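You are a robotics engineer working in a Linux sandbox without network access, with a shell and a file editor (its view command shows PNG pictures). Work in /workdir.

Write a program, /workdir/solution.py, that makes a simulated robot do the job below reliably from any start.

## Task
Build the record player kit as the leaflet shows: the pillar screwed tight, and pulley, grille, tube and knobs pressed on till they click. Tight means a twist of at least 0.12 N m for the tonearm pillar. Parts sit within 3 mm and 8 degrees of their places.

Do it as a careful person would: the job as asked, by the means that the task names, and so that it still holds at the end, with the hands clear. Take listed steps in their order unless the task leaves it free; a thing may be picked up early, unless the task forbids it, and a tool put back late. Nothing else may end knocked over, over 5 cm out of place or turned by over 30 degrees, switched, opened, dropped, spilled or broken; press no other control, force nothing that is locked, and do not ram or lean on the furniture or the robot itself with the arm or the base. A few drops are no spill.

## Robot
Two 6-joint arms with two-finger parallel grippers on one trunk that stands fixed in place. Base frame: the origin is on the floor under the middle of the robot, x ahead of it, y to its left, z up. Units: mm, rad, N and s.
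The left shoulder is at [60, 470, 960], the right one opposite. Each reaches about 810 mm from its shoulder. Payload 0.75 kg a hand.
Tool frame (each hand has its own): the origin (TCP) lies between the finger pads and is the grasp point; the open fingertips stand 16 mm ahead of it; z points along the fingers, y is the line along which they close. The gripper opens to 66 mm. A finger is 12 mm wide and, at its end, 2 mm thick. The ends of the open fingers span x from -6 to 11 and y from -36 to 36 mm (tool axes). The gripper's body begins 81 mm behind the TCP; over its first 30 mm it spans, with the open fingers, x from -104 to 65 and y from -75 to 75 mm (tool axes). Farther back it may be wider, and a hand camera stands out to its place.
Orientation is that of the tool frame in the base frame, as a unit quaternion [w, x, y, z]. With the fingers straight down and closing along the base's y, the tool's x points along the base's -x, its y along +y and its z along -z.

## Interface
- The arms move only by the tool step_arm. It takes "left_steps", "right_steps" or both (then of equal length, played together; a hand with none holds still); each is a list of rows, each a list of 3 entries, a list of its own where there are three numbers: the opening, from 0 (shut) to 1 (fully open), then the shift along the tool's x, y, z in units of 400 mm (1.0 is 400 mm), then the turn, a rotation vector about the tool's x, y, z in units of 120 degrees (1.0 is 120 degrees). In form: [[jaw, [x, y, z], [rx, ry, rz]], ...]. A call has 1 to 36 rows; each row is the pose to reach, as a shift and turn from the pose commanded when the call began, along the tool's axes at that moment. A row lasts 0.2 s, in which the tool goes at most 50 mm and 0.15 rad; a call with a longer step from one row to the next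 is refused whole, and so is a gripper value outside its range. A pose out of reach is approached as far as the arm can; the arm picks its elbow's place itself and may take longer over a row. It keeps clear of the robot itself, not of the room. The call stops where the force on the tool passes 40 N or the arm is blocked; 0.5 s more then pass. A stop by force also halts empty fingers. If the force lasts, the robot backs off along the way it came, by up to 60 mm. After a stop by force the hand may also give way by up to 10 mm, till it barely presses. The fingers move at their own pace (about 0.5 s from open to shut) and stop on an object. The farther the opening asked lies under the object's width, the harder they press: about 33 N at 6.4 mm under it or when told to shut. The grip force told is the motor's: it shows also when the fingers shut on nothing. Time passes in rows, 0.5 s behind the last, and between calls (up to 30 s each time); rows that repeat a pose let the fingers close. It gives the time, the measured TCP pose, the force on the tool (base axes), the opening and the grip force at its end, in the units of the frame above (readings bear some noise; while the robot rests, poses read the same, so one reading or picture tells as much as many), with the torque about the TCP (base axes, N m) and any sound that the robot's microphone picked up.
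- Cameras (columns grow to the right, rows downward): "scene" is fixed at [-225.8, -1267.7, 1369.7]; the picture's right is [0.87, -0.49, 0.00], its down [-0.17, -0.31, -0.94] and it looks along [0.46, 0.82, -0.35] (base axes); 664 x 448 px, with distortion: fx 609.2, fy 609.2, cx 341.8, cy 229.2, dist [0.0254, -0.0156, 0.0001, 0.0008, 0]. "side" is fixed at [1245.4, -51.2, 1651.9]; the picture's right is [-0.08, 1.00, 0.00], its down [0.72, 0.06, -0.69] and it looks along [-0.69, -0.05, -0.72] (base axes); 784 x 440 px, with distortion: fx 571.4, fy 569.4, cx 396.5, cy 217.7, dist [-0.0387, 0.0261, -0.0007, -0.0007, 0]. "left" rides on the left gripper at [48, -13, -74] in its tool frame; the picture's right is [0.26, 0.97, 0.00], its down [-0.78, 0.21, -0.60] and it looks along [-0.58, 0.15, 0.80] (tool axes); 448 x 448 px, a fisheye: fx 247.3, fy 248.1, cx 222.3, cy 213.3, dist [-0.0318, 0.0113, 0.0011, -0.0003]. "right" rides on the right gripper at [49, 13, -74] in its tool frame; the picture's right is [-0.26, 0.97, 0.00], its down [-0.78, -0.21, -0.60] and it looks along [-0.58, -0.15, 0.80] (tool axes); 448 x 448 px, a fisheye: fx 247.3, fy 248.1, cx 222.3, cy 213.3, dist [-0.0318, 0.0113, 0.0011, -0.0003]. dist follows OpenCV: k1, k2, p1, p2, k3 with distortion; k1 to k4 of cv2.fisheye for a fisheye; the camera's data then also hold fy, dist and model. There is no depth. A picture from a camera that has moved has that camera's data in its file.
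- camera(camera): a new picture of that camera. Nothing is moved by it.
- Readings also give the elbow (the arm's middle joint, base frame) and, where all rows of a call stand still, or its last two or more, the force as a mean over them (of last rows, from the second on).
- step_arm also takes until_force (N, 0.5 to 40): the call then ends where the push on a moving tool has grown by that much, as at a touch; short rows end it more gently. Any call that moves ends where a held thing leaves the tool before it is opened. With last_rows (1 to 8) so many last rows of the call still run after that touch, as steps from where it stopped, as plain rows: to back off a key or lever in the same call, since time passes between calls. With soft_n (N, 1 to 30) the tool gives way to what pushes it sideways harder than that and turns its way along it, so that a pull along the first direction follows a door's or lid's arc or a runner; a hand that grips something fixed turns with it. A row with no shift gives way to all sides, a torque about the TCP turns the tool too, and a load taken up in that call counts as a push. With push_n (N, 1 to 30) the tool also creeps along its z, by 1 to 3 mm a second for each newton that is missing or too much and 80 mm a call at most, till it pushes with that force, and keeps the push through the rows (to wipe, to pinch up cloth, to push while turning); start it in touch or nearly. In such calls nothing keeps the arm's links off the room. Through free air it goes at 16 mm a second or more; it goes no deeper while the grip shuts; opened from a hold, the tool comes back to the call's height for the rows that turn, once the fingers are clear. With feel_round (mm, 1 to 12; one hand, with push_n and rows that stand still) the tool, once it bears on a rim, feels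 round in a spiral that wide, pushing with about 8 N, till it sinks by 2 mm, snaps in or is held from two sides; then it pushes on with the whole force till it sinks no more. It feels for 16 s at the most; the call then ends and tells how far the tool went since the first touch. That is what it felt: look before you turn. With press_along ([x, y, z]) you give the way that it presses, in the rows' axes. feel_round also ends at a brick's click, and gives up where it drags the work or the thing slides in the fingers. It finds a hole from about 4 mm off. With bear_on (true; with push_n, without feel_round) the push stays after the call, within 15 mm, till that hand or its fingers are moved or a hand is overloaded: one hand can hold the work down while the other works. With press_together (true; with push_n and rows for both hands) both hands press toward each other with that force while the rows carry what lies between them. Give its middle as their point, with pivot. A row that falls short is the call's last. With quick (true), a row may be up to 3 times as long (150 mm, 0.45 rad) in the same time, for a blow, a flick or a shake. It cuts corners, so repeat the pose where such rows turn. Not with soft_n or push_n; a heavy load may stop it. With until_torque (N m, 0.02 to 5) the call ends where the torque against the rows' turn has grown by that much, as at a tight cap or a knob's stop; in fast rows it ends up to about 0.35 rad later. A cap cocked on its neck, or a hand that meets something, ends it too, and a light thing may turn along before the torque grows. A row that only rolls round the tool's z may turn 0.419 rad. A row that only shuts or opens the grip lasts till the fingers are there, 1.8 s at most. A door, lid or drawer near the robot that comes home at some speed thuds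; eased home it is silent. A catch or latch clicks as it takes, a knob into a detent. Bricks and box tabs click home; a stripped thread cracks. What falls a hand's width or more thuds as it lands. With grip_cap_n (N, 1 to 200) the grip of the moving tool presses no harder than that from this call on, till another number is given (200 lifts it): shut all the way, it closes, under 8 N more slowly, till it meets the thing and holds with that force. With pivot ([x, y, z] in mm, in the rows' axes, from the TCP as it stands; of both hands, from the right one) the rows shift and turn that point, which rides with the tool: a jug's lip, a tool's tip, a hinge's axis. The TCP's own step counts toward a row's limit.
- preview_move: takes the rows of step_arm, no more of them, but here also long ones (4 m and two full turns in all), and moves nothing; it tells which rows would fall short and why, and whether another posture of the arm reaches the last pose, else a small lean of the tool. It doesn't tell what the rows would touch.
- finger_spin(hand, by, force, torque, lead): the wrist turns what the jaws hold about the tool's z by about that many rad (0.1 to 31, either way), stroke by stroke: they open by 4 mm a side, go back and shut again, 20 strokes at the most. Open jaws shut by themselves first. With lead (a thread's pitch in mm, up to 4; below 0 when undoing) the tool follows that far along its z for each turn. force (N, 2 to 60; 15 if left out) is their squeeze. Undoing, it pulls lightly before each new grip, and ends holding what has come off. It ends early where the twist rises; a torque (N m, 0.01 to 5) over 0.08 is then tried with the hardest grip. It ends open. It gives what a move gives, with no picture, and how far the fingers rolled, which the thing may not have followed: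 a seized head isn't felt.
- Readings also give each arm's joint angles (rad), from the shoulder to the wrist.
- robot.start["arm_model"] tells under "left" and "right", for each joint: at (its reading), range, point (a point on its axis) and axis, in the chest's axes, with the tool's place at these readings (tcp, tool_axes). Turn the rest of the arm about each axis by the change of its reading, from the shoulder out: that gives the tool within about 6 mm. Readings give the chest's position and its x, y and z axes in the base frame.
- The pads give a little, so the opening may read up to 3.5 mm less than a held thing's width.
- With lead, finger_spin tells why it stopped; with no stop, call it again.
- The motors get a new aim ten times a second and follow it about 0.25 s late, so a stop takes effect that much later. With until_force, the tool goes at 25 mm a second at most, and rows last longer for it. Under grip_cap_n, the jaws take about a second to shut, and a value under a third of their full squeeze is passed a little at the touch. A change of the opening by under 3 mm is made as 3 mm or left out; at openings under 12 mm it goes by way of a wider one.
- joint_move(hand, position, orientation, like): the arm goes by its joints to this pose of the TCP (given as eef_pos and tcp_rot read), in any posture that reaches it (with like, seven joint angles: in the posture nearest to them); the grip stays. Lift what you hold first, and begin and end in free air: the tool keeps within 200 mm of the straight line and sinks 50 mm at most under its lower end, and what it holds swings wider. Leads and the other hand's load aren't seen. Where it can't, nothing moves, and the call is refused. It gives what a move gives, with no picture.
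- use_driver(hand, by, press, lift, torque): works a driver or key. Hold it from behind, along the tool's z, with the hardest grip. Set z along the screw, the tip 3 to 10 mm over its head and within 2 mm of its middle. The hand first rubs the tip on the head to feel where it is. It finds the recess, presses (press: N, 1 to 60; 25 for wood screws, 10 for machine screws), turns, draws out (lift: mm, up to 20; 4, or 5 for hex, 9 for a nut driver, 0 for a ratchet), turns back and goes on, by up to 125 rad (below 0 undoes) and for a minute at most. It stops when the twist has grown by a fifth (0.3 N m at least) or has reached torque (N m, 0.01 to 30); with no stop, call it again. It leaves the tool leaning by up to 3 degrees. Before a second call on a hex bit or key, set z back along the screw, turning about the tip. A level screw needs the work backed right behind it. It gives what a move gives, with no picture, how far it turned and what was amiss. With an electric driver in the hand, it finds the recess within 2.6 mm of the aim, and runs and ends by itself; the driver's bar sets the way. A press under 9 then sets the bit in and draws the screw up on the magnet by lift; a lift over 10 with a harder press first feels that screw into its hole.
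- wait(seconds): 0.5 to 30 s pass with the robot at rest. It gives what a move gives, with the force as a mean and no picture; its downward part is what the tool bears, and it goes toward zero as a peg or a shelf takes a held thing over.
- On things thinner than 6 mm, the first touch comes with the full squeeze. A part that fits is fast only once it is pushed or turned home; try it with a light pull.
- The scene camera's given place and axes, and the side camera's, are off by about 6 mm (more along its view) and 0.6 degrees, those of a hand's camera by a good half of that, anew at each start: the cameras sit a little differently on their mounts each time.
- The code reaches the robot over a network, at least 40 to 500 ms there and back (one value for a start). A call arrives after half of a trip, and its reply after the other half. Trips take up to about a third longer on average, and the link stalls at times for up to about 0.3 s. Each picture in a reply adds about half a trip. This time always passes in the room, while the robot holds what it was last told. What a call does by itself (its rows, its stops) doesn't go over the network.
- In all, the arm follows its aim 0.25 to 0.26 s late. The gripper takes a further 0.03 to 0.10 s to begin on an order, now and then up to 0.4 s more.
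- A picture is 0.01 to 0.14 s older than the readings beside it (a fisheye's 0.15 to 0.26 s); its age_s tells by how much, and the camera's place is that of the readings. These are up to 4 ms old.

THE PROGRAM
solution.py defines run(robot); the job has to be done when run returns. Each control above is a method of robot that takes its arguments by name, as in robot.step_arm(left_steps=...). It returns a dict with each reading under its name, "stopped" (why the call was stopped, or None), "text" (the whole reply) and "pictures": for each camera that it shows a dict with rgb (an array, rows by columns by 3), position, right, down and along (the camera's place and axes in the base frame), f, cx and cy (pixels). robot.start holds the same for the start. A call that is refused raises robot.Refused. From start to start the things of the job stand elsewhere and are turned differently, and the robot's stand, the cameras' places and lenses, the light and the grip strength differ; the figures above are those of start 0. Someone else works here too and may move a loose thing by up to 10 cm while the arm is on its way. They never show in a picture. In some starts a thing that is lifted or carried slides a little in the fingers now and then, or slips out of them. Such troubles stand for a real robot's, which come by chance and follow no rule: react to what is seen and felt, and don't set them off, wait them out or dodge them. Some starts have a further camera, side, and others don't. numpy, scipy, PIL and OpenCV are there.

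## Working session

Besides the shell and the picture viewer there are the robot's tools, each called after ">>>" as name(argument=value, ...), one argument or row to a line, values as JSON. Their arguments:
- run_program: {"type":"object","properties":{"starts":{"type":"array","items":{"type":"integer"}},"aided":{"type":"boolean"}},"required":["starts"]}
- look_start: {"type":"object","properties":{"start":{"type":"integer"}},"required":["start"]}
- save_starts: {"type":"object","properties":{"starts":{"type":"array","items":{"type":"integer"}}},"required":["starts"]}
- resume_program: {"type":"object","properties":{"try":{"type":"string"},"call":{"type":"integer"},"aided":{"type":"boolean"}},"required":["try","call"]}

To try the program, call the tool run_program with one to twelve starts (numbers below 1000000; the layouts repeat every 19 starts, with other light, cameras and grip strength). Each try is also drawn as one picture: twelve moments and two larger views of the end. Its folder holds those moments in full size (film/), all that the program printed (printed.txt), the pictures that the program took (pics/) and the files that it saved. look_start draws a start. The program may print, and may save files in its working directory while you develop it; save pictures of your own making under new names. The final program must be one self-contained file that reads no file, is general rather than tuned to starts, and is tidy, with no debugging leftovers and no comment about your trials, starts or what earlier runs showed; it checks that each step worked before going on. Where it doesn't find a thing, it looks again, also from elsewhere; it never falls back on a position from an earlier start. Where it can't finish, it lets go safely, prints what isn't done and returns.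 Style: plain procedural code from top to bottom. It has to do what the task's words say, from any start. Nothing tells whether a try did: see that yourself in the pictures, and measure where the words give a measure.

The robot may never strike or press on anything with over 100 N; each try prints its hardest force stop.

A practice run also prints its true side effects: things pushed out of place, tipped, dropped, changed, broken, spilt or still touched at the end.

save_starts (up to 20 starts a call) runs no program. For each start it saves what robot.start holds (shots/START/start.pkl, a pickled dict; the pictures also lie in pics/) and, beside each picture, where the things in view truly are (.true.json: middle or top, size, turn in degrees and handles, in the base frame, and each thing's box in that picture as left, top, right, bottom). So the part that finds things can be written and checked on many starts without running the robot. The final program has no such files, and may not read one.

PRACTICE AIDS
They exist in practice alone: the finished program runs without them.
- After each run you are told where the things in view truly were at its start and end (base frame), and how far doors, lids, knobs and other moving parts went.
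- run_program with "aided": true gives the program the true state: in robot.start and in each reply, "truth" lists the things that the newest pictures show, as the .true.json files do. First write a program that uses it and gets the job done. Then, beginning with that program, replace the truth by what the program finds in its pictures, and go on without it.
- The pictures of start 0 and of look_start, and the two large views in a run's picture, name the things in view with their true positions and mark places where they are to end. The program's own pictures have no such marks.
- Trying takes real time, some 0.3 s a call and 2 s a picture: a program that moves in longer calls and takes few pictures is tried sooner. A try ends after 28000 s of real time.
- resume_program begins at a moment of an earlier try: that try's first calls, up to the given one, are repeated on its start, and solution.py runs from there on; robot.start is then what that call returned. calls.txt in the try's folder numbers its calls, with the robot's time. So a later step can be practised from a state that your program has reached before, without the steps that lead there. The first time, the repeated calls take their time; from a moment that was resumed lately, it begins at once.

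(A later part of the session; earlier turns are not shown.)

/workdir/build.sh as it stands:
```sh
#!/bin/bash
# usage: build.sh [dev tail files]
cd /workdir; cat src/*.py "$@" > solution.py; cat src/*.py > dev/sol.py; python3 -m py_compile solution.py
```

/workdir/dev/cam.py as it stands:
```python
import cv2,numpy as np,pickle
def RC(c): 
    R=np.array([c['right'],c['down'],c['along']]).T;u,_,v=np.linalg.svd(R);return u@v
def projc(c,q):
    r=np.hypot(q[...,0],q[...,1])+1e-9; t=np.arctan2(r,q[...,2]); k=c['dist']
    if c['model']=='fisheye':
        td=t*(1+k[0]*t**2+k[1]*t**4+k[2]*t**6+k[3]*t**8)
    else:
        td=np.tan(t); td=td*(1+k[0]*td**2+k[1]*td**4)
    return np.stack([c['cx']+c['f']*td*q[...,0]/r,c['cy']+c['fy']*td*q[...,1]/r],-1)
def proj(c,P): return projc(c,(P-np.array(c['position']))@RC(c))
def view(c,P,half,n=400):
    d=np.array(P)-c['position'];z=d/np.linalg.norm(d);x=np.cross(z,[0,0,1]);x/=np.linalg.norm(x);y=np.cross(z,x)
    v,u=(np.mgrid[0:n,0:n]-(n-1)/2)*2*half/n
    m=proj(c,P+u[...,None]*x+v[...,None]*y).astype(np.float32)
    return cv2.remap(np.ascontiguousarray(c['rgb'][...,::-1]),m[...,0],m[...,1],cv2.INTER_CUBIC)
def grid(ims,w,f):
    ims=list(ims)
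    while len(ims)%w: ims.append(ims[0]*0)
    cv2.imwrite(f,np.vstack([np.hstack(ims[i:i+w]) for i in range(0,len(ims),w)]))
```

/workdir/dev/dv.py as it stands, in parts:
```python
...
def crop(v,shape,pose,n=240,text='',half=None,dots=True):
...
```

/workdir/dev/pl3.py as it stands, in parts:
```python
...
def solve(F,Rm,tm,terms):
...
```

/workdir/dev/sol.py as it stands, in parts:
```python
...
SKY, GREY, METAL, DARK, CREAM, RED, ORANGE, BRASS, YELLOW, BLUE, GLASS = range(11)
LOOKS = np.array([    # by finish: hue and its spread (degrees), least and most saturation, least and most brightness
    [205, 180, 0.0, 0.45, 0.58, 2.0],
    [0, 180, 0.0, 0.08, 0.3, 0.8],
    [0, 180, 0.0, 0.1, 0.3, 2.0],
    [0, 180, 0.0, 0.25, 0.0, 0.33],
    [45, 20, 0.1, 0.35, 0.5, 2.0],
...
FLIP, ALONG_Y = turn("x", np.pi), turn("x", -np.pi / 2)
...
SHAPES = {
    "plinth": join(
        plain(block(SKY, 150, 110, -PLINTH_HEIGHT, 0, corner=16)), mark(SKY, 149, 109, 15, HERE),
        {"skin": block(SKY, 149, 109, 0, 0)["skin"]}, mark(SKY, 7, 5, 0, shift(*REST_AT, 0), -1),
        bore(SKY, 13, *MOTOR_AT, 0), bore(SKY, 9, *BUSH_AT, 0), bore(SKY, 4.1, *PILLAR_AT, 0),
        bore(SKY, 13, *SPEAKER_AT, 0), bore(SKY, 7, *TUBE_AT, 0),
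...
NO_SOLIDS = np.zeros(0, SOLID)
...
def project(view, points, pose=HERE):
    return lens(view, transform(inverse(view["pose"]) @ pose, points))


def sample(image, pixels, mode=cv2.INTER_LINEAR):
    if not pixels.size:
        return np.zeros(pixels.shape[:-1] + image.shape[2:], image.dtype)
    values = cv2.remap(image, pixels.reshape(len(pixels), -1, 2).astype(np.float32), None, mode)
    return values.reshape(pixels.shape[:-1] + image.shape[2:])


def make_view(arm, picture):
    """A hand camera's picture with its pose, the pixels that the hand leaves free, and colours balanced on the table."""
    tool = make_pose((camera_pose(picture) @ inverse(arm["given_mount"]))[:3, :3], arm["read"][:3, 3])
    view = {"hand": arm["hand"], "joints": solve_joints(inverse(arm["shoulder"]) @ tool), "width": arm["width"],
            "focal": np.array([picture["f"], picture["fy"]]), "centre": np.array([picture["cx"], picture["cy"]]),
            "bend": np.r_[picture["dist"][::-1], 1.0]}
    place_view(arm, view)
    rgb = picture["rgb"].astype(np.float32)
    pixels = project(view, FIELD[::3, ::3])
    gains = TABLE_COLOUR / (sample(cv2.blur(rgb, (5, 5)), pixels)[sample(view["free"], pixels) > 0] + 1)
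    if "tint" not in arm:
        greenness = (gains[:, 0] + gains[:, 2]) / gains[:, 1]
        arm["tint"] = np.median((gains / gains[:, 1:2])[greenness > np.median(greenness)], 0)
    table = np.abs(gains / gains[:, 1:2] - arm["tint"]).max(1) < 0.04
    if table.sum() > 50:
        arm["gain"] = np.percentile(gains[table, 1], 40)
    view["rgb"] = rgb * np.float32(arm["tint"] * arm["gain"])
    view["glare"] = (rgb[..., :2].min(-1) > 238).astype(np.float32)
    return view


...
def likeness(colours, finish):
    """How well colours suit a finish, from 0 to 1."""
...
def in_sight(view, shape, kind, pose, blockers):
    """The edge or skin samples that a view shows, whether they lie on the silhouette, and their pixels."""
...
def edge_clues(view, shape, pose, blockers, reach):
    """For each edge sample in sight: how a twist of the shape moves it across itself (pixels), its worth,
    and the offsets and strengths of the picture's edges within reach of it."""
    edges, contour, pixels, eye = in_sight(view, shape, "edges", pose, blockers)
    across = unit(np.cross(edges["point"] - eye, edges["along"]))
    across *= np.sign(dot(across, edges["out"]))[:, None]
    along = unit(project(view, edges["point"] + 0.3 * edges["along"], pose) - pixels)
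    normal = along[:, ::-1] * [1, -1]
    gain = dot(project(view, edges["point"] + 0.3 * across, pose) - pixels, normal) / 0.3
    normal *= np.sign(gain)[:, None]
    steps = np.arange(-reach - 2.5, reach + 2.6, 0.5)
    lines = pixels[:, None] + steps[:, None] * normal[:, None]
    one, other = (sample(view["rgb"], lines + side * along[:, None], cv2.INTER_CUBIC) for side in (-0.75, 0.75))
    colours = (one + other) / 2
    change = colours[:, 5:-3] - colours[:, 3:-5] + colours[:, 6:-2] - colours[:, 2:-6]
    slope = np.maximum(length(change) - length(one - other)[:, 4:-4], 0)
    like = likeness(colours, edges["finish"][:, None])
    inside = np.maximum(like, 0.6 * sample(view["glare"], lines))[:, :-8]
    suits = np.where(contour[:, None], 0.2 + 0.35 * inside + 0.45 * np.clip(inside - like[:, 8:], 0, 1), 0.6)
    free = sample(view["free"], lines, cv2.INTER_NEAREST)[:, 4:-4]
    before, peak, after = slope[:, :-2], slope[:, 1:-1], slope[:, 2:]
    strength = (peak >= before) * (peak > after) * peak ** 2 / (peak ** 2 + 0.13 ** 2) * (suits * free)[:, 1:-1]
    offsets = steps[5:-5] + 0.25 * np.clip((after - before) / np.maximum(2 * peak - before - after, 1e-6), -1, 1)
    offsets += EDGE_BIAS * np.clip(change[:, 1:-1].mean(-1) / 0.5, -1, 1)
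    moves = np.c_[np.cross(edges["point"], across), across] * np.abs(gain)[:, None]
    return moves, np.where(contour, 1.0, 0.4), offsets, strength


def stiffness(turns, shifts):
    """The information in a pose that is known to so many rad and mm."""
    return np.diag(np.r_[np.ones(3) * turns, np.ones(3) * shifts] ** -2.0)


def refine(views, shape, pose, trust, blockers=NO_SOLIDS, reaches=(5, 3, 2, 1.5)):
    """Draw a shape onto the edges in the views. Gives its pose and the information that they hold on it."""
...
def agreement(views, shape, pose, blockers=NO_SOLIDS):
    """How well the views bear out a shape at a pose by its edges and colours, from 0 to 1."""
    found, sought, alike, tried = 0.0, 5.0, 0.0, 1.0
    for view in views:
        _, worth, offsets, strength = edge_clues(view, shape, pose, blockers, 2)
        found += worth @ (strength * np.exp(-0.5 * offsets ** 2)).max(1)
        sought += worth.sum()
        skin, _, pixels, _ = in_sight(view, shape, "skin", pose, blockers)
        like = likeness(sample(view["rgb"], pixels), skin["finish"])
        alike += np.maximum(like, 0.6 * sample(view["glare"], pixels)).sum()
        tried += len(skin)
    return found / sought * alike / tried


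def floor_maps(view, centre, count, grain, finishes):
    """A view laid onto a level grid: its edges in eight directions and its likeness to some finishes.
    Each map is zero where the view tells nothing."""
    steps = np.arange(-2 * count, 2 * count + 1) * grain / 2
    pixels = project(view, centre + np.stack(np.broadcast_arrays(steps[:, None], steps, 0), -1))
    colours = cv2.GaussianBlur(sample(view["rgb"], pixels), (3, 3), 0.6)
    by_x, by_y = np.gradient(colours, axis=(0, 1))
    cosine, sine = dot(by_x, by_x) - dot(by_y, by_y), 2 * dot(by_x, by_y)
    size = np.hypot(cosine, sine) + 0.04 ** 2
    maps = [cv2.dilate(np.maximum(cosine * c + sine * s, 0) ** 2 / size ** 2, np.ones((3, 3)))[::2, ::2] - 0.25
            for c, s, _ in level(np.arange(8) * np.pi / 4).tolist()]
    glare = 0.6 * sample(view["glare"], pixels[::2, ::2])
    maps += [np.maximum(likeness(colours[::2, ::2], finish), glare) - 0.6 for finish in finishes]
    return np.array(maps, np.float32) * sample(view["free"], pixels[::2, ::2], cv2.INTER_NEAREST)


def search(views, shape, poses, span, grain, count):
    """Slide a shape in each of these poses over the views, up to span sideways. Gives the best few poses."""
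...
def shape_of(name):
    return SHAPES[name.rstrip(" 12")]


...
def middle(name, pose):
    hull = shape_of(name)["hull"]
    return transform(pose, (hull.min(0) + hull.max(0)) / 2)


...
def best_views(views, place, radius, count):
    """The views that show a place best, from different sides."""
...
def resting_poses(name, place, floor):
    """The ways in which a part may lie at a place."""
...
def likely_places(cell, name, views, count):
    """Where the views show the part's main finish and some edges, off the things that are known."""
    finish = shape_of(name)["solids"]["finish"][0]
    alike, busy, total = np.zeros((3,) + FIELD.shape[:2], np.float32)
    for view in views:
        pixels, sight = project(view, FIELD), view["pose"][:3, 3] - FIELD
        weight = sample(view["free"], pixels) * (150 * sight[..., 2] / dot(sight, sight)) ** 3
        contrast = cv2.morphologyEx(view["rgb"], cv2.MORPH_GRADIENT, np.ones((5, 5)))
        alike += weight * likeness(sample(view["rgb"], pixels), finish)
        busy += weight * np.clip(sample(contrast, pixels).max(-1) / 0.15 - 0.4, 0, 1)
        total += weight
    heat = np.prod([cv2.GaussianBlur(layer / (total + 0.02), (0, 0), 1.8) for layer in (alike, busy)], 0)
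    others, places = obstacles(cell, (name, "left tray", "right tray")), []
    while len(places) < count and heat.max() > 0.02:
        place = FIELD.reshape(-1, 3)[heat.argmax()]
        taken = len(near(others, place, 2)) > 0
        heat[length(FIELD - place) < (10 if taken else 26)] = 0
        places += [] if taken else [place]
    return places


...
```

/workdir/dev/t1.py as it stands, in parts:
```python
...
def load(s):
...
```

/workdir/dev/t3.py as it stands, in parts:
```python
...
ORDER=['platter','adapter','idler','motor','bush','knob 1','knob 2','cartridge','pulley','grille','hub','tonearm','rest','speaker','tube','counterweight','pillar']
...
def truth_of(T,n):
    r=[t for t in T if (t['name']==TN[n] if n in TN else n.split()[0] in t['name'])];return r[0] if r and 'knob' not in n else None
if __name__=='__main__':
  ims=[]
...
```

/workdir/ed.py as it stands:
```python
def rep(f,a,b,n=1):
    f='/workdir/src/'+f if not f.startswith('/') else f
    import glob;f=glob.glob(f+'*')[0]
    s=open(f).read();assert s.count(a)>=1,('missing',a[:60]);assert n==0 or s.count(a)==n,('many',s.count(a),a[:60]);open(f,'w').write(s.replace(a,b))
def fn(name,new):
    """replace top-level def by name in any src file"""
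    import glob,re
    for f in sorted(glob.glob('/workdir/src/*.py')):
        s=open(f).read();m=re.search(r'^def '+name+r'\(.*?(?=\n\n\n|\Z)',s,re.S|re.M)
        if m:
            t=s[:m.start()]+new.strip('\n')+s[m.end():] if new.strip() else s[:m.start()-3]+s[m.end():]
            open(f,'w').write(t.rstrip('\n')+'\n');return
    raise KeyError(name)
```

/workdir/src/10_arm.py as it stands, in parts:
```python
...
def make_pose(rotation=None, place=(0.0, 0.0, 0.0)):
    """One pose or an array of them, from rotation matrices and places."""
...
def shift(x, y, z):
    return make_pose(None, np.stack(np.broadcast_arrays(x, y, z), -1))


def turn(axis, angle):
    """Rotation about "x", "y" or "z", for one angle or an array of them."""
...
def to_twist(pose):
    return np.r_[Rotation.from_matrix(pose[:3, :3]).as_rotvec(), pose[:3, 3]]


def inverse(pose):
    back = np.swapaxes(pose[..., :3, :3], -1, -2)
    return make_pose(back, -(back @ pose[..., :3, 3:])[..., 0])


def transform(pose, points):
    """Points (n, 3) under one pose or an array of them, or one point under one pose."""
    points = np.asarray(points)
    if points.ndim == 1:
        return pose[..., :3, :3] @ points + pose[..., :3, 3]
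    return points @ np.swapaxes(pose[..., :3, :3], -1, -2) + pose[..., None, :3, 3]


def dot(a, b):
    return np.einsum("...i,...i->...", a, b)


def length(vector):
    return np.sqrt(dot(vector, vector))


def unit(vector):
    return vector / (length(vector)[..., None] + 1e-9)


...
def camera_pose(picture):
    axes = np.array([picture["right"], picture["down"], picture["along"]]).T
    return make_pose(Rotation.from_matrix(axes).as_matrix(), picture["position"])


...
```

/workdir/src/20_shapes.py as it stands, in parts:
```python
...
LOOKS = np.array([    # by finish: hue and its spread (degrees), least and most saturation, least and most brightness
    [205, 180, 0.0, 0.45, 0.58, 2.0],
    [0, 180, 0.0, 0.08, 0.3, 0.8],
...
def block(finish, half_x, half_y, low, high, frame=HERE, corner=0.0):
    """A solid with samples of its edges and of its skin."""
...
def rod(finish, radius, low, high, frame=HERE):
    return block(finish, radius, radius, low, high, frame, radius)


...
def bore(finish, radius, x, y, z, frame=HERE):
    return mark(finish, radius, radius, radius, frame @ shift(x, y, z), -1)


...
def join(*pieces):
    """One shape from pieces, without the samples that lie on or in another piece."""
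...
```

View /workdir/v/a.png

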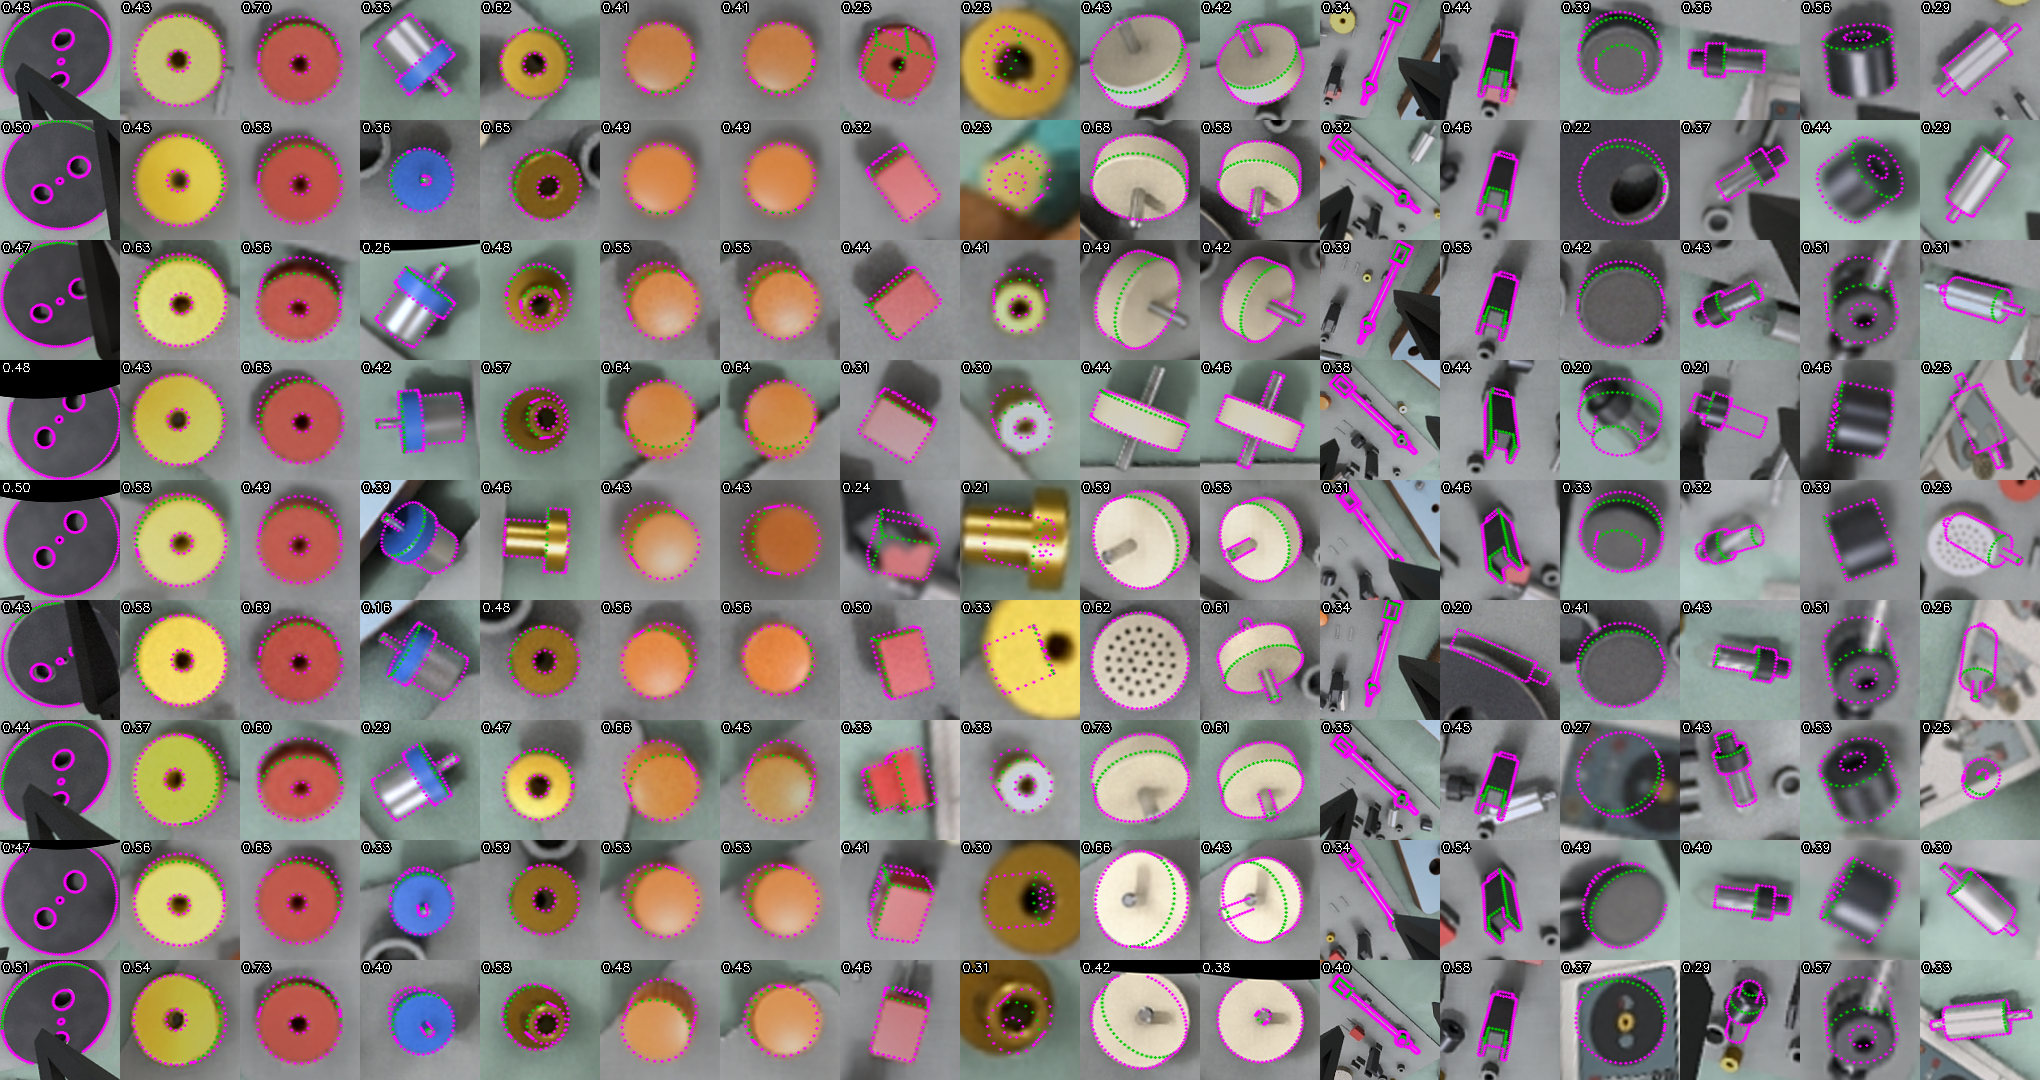

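```bash
cd /workdir && export OMP_NUM_THREADS=1 && cat > dev/inst.py <<'E'
# builds labelled instances: name -> list of (views, pose, blockers)
from dv import *
from t3 import truth_of,ORDER
I={n.rstrip(' 12'):[] for n in ORDER}
def fit_true(cell,n,V,c,tilt):
    sh=shape_of(n);P=resting_poses(n,np.array(c,float),740)
    if n!='counterweight':
        k=np.abs(np.degrees(np.arccos(P[:,2,2]))-tilt)<20;P=P[k]
    P[:,2,3]+=c[2]-middle(n,P)[:,2]
    R=[refine(V,sh,g,stiffness(.3,8),reaches=(6,4,3,2,1.5))[0] for g in search(V,sh,P,10,2.,4)]
    R=[p for p in R if n=='counterweight' or abs(np.degrees(np.arccos(p[2,2]))-tilt)<12]
    return max(R,key=lambda p:agreement(V,sh,p)) if R else None
for s in(0,4,12,14):
    C=pickle.load(open(f'/workdir/dev/views{s}.pkl','rb'));A={};G={}
    for c in C:
        if c['tag']=='jaw' or (c['tag']=='cal' and c['h'] in A): continue
        M=make_pose(*c['mount']);sh=shift(60,470 if c['h']=='left' else -470,960)@shift(100,0,-50)
        arm=A.setdefault(c['h'],dict(hand=c['h'],shoulder=sh,base=sh,mount=M,given_mount=M,offsets=np.zeros(6),gain=.003))
        arm.update(read=camera_pose(c)@inverse(M),width=c['jaw']);v=make_view(arm,c);v['truth']=c['truth'];G.setdefault(c['tag'],[]).append(v)
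    for n in ORDER:
        t=truth_of([t for c in C for t in c['truth']],n)
        if t is None: continue
        V=G[t['name']];t=truth_of(V[0]['truth'],n) or t;t2=truth_of(V[-1]['truth'],n) or t
        if t['centre']!=t2['centre']: continue
        p=fit_true(None,n,V,t['centre'],t['tilt'])
        if p is not None: I[n].append((V,p))
for s in (20,21,22,23,24,25,26,28,29):
    cell=pickle.load(open(f'/workdir/dev/found{s}.pkl','rb'));VV=[v for v in cell['views'] if v['joints'][2]>.5]
    tp=truth_of(cell['truth'],'plinth');W=cell['poses']['plinth']@inverse(shift(*tp['centre'][:2],780)@turn('z',np.radians(tp['yaw'])))
    for n in ORDER:
        t=truth_of(cell['truth'],n)
        if t is None:
            if n=='knob 1': p=cell['poses'][n];I['knob'].append((best_views(VV,p[:3,3],15,4),p))
            continue
        c=transform(W,np.array(t['centre']));V=best_views(VV,c,max(t['size'])/2,4);p=fit_true(cell,n,V,c,t['tilt'])
        if p is not None: I[n].append((V,p))
pickle.dump(I,open('/workdir/dev/inst.pkl','wb'));print({k:len(v) for k,v in I.items()})
E
python3 dev/inst.py; cat > dev/t4.py <<'E'
from dv import *
I=pickle.load(open('/workdir/dev/inst.pkl','rb'));N='SKY GREY METAL DARK CREAM RED ORANGE BRASS YELLOW BLUE'.split();ims=[]
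for n in('plinth','left tray'):
    I[n]=[]
    for s in (20,21,22,23,24,25):
        c=pickle.load(open(f'/workdir/dev/found{s}.pkl','rb'));I[n].append((c['views'][:20:2],c['poses'][n]))
for n,L in I.items():
    C=[];F=[]
    for V,p in L:
        for v in V:
            sk,_,px,_=in_sight(v,SHAPES[n],'skin',p,NO_SOLIDS);C.append(sample(v['rgb'],px));F.append(sk['finish'])
    C=np.vstack(C);F=np.concatenate(F);H=cv2.cvtColor(C[None],cv2.COLOR_RGB2HSV)[0]
    for f in np.unique(F):
        h=H[F==f];h[:,0]=(h[:,0]-LOOKS[f,0]+180)%360-180+LOOKS[f,0];q=np.percentile(h,[8,25,50,75,92],axis=0).T
        print(n[:7],N[f],q[0].round().astype(int),(q[1]*100).astype(int),(q[2]*100).astype(int),'%.2f'%likeness(C[F==f],f).mean())
E
python3 dev/t4.py
```

```text
{'platter': 13, 'adapter': 13, 'idler': 13, 'motor': 13, 'bush': 13, 'knob': 9, 'cartridge': 13, 'pulley': 11, 'grille': 13, 'hub': 13, 'tonearm': 13, 'rest': 13, 'speaker': 13, 'tube': 13, 'counterweight': 13, 'pillar': 13}
platter DARK [-140 -129 -120 -108  -80] [2 4 5 6 7] [21 24 26 30 40] 0.91
adapter YELLOW [45 48 54 59 64] [26 40 50 62 72] [38 61 67 73 77] 0.69
idler RED [5 6 7 7 8] [40 54 58 61 66] [27 44 60 63 66] 0.93
motor METAL [-155 -138 -119  135  161] [ 1  4  9 16 43] [24 33 40 52 68] 0.59
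motor BLUE [218 220 221 222 223] [35 54 63 68 71] [29 44 62 70 77] 0.90
bush BRASS [37 39 41 44 54] [21 57 70 76 84] [25 31 40 49 71] 0.82
knob ORANGE [21 23 25 27 29] [37 50 61 68 74] [37 51 66 70 75] 0.82
cartrid RED [-5 -1  1  2  5] [15 36 49 59 66] [24 35 59 66 72] 0.78
pulley BRASS [39 41 44 51 80] [ 7 24 44 61 72] [24 32 45 58 66] 0.49
grille CREAM [-98  33  41  51 201] [ 2  3  7 12 18] [31 46 66 71 77] 0.28
hub METAL [-131   18   39   48  145] [ 1  3  6 13 18] [31 39 45 52 63] 0.73
hub CREAM [37 39 41 44 52] [ 6 14 16 18 20] [46 56 66 72 78] 0.86
tonearm METAL [-157 -135 -102    9   87] [1 1 2 4 7] [33 41 48 58 66] 0.98
tonearm DARK [-160 -142 -127 -102   71] [1 2 4 5 6] [14 20 26 35 42] 0.83
rest DARK [-163 -144 -124  -62  141] [1 2 4 5 7] [11 13 17 24 34] 0.95
speaker METAL [-157  -23   79  138  162] [ 1  2  4  6 10] [10 13 16 20 41] 0.21
speaker DARK [-155 -101  -50    5  163] [1 1 2 4 7] [13 21 31 33 36] 0.94
tube METAL [-166 -144 -128  148  168] [1 2 3 5 7] [26 31 37 45 57] 0.94
tube DARK [-163 -138 -109  153  169] [ 1  3  5  8 11] [11 15 21 30 38] 0.91
counter DARK [-164 -149 -133 -106  162] [ 3  5  8 10 14] [12 15 20 27 39] 0.91
pillar METAL [-157 -136  -95  116  164] [ 1  2  4  7 11] [31 39 47 60 70] 0.94
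plinth SKY [202 206 208 210 214] [ 8 15 19 21 22] [63 67 69 73 77] 0.99
left tr GREY [-169 -153  -96  137  168] [1 1 2 4 7] [18 25 37 50 55] 0.77
```

```bash
cd /workdir && export OMP_NUM_THREADS=1 && python3 - <<'E'
from ed import *
import re
s=open('src/20_shapes.py').read()
a=s.index('    [205, 180');b=s.index('SOLID =')
s=s[:a]+'''    [208, 15, 0.05, 0.3, 0.58, 2.0],
    [0, 0, -0.03, 0.03, 0.2, 0.65],
    [225, 20, -0.04, 0.12, 0.22, 2.0],
    [230, 30, -0.03, 0.15, 0.0, 0.35],
    [42, 12, 0.03, 0.25, 0.52, 2.0],
    [3, 8, 0.33, 1.0, 0.22, 2.0],
    [25, 6, 0.4, 1.0, 0.3, 2.0],
    [44, 9, 0.45, 1.0, 0.2, 2.0],
    [54, 10, 0.3, 1.0, 0.45, 2.0],
    [221, 8, 0.38, 1.0, 0.22, 2.0]], np.float32)
'''+s[b:]
open('src/20_shapes.py','w').write(s)
fn('likeness','''
def likeness(colours, finish, glare=0.5):
    """How well colours suit a finish, from 0 to 1. Any finish may shine white, which counts as much as glare says."""
    if not colours.size:
        return np.zeros(colours.shape[:-1])
    hsv = cv2.cvtColor(np.maximum(colours, 0).reshape(1, -1, 3), cv2.COLOR_RGB2HSV).reshape(colours.shape)
    hue, saturation, value = np.moveaxis(hsv, -1, 0)
    own_hue, spread, pale, vivid, dim, bright = np.moveaxis(LOOKS[finish], -1, 0)
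    toward, aside = saturation * np.cos(np.radians(hue - own_hue)), saturation * np.sin(np.radians(hue - own_hue))
    misses = ((np.abs(aside) - 0.025) / (0.03 + np.radians(spread) * np.abs(toward)) - 0.5,
              np.maximum((pale - toward) / (0.04 + 0.4 * np.abs(pale)), (toward - vivid) / (0.04 + 0.4 * vivid)),
              np.maximum(dim - value, value - bright) / 0.1)
    white = np.clip((np.minimum(colours[..., 0], colours[..., 1]) - 0.56) / 0.06, 0, 1)
    return np.maximum(np.prod([np.clip(1 - miss, 0, 1) for miss in misses], 0), glare * white)
''')
rep('30','''    view["glare"] = (rgb[..., :2].min(-1) > 238).astype(np.float32)\n''','')
rep('30','''    inside = np.maximum(like, 0.6 * sample(view["glare"], lines))[:, :-8]\n''','''    inside = like[:, :-8]\n''')
rep('30','''        like = likeness(sample(view["rgb"], pixels), skin["finish"])
        alike += np.maximum(like, 0.6 * sample(view["glare"], pixels)).sum()
''','''        alike += likeness(sample(view["rgb"], pixels), skin["finish"]).sum()
''')
rep('30','''    glare = 0.6 * sample(view["glare"], pixels[::2, ::2])
    maps += [np.maximum(likeness(colours[::2, ::2], finish), glare) - 0.6 for finish in finishes]''','''    maps += [likeness(colours[::2, ::2], finish) - 0.6 for finish in finishes]''')
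rep('45','likeness(sample(view["rgb"], pixels), finish)','likeness(sample(view["rgb"], pixels), finish, 0.1)')
E
./build.sh dev/tail_collect.py
cat > dev/geo.py <<'E'
from dv import *
from scipy.spatial import cKDTree
def fitgeo(make,p0,L,trust=stiffness(.02,.7),iters=4,sig=1.5,joint=True,bias=True):
    names=list(p0);x=np.array([p0[k] for k in names],float);x0=x.copy();L=[list(l) for l in L];b=0
    for it in range(iters):
        sh=make(**dict(zip(names,x)));D=[]
        for e in np.eye(len(x)):
            for h in(1e-3,-1e-3):
                s2=make(**dict(zip(names,x+e*h)));d,j=cKDTree(s2['edges']['point']).query(sh['edges']['point'])
                if np.mean(d<.01)>.97: break
            D.append((s2['edges']['point'][j]-sh['edges']['point'])/h*(d<.01)[:,None])
        D=np.array(D);tree=cKDTree(sh['edges']['point']);n=len(x)+1;H=np.diag([sig**-2]*len(x)+[1 if bias else 1e9]);g=np.r_[(x0-x)/sig**2,0];out=[]
        for l in L:
            if joint: l[1]=refine(l[0],sh,l[1],stiffness(.1,3),reaches=(3,2))[0]
            for v in l[0]:
                p=refine([v],sh,l[1],trust,reaches=(2,1.5))[0];r=[4,3,2,1.5,1.5,1.5][it];out.append((v,p))
                e,c,px,eye=in_sight(v,sh,'edges',p,NO_SOLIDS)
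                if len(e)<8: continue
                M,w,off,st=edge_clues(v,sh,p,NO_SOLIDS,r);pull=st/(1+(off/(r*.6))**2)**1.5;k=pull.argmax(1);i=np.arange(len(k));w=w*pull[i,k];d=off[i,k]
                ac=unit(M[:,3:])/length(M[:,3:])[:,None];ch=(sample(v['rgb'],project(v,e['point']+ac*(d+1)[:,None],p))-sample(v['rgb'],project(v,e['point']+ac*(d-1)[:,None],p))).mean(1)*1.5
                J=np.c_[dot(D[:,tree.query(e['point'])[1]],M[:,3:]).T,-np.clip(ch/.5,-1,1)]
                A=(M.T*w)@M+trust*.25;B=(J.T*w)@M;K=B@np.linalg.inv(A)
                H+=(J.T*w)@J-K@B.T;g+=(J.T*w)@d-K@((M.T*w)@d-.25*trust@to_twist(inverse(l[1])@p))
        dx=np.linalg.solve(H,g);x+=dx[:-1]*1.3;b=dx[-1]
    sd=np.sqrt(np.diag(np.linalg.inv(H)))
    print(' '.join('%s=%.2f(%.2f)'%t for t in zip(names,x,sd)),'bias%+.2f'%b);sh=make(**dict(zip(names,x)));return sh,out
def bores(f,r,hi,lo): return [bore(f,r,0,0,hi),bore(f,r,0,0,-lo,FLIP)]
M={
'motor':(lambda r,h,rb,rs,lb:join(rod(BLUE,r,0,h),rod(METAL,rb,-lb,0),rod(METAL,rs,h,41-lb)),dict(r=15,h=9,rb=12,rs=2,lb=20)),
'bush':(lambda r,h,rs,l,b:join(rod(BRASS,r,0,h),rod(BRASS,rs,-l,0),*bores(BRASS,b,h,-l)),dict(r=14,h=9,rs=8,l=18,b=4.5)),
'idler':(lambda r,h,b:join(rod(RED,r,0,h),*bores(RED,b,h,0)),dict(r=15,h=11,b=3.5)),
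'pulley':(lambda r,h,b:join(rod(BRASS,r,0,h),*bores(BRASS,b,h,0)),dict(r=7,h=14,b=2.7)),
'hub':(lambda r,h,a,b,l,u:join(rod(CREAM,r,0,h),rod(METAL,a,-l,0),rod(METAL,b,h,h+u)),dict(r=25,h=16,a=3.5,b=3.5,l=20,u=24)),
'platter':(lambda r,x,a,b:join(rod(DARK,r,0,10),bore(DARK,a,x,0,10),bore(DARK,a,-x,0,10),bore(DARK,b,0,0,10)),dict(r=85,x=35,a=15,b=4.5)),
'adapter':(lambda r,h,b:join(rod(YELLOW,r,0,h),*bores(YELLOW,b,h,0)),dict(r=19,h=11,b=4.5)),
'rest':(lambda a,b,h,t,w:join(block(DARK,a,b,0,h),block(DARK,6,4,t-70,0),*[block(DARK,w,b,h,t,shift(x,0,0)) for x in(w-a,a-w)]),dict(a=9,b=7,h=46,t=58,w=1.5)),
'pillar':(lambda r,h,a,b,l,u:join(rod(METAL,r,0,h),rod(METAL,a,-l,0),rod(METAL,b,h,h+u)),dict(r=11.5,h=42,a=3,b=2.5,l=12,u=16)),
'tonearm':(lambda r,b,t,zt,c0,c1,rc,s,e,w,wi,y0,y1,y2,y3,lo,hi:join(rod(DARK,r,-8,8),bore(DARK,b,0,0,8),rod(METAL,t,y0,-r,shift(0,0,zt)@ALONG_Y),rod(DARK,rc,c0,c1,shift(0,0,zt)@ALONG_Y),rod(METAL,s,r,e,shift(0,0,zt)@ALONG_Y),
  *[block(DARK,(w-wi)/2,(y0-y3)/2,lo,hi,shift(x*(w+wi)/2,(y0+y3)/2,0)) for x in(-1,1)],block(DARK,wi,(y0-y1)/2,lo,hi,shift(0,(y0+y1)/2,0)),block(DARK,wi,(y2-y3)/2,lo,hi,shift(0,(y2+y3)/2,0))),
  dict(r=11,b=3.5,t=4,zt=0,c0=14,c1=18,rc=6,s=3.5,e=42,w=11,wi=7,y0=-122,y1=-127,y2=-147,y3=-152,lo=-4,hi=4)),
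'counterweight':(lambda r,h,b:join(rod(DARK,r,0,h),*bores(DARK,b,h,0)),dict(r=12,h=18,b=4.5)),
'cartridge':(lambda a,b,h,c,d,l:join(block(RED,a,b,0,h),block(RED,c,d,-l,0)),dict(a=9,b=12,h=12,c=6,d=9,l=12)),
'tube':(lambda r,h,p,l,m,t:join(rod(DARK,r,0,h),rod(DARK,p,-l,0),rod(METAL,m,h,t)),dict(r=11,h=12,p=6,l=11,m=7,t=38)),
'speaker':(lambda r,h,m,l:join(rod(DARK,r,0,h),rod(METAL,m,-l,0)),dict(r=21,h=9,m=12,l=14)),
'grille':(lambda r,h:join(rod(CREAM,r,0,h)),dict(r=25,h=14)),
'knob':(lambda r,h:join(rod(ORANGE,r,0,h)),dict(r=11,h=16))}
if __name__=='__main__':
    I=pickle.load(open('/workdir/dev/inst.pkl','rb'));ims=[]
    for n in sys.argv[1:] or M:
        print(n,end=': ');sh,out=fitgeo(*M[n],I[n])
        if n in('motor','hub','rest','pillar','tube','cartridge','speaker'):
            out.sort(key=lambda o:length(o[0]['pose'][:3,3]-o[1][:3,3])*(1+abs(unit(o[0]['pose'][:3,3]-o[1][:3,3])@o[1][:3,2])**2))
            ims+=[crop(v,sh,p,330) for v,p in out[:3 if n in('hub','rest','pillar','speaker') else 2]]
    grid(ims,6,'/workdir/v/a.png')
E
python3 dev/geo.py
```

```text
motor: r=14.86(0.04) h=8.52(0.11) rb=11.79(0.10) rs=1.70(0.07) lb=19.66(0.12) bias-0.23
bush: r=13.80(0.04) h=8.07(0.16) rs=7.74(0.07) l=17.73(0.18) b=4.07(0.08) bias-0.24
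idler: r=14.97(0.05) h=8.63(0.24) b=2.57(0.10) bias-0.39
pulley: r=6.74(0.06) h=12.31(0.29) b=2.15(0.12) bias-0.27
hub: r=24.85(0.05) h=16.13(0.10) a=3.37(0.14) b=3.36(0.06) l=19.89(0.26) u=22.48(0.19) bias-0.18
platter: r=84.41(0.08) x=36.03(0.06) a=15.59(0.03) b=4.75(0.07) bias+0.29
adapter: r=18.87(0.07) h=8.56(0.26) b=3.60(0.12) bias-0.34
rest: a=9.06(0.06) b=7.02(0.05) h=49.27(0.36) t=57.51(0.31) w=2.30(0.05) bias-0.01
pillar: r=11.30(0.06) h=42.97(0.17) a=2.34(0.12) b=1.91(0.09) l=11.55(0.25) u=14.95(0.23) bias-0.31
tonearm: r=10.52(0.05) b=2.59(0.12) t=3.79(0.04) zt=0.04(0.16) c0=14.72(0.25) c1=16.83(0.22) rc=6.53(0.13) s=4.00(0.09) e=42.94(0.43) w=10.37(0.06) wi=6.36(0.07) y0=-121.57(0.18) y1=-126.30(0.18) y2=-145.91(0.22) y3=-149.50(0.19) lo=0.12(0.30) hi=0.14(0.28) bias-0.51
counterweight: r=11.46(0.09) h=16.72(0.14) b=3.33(0.21) bias-0.27
cartridge: a=8.66(0.05) b=11.63(0.06) h=10.70(0.23) c=5.98(0.13) d=9.08(0.16) l=9.19(0.29) bias-0.07
tube: r=10.47(0.10) h=11.33(0.17) p=5.25(0.13) l=9.58(0.18) m=6.41(0.09) t=37.48(0.21) bias-0.28
speaker: r=20.77(0.07) h=7.63(0.20) m=11.96(0.29) l=14.33(0.26) bias-0.31
grille: r=24.99(0.11) h=13.32(0.33) bias-0.24
knob: r=11.14(0.06) h=14.08(0.31) bias-0.63
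```

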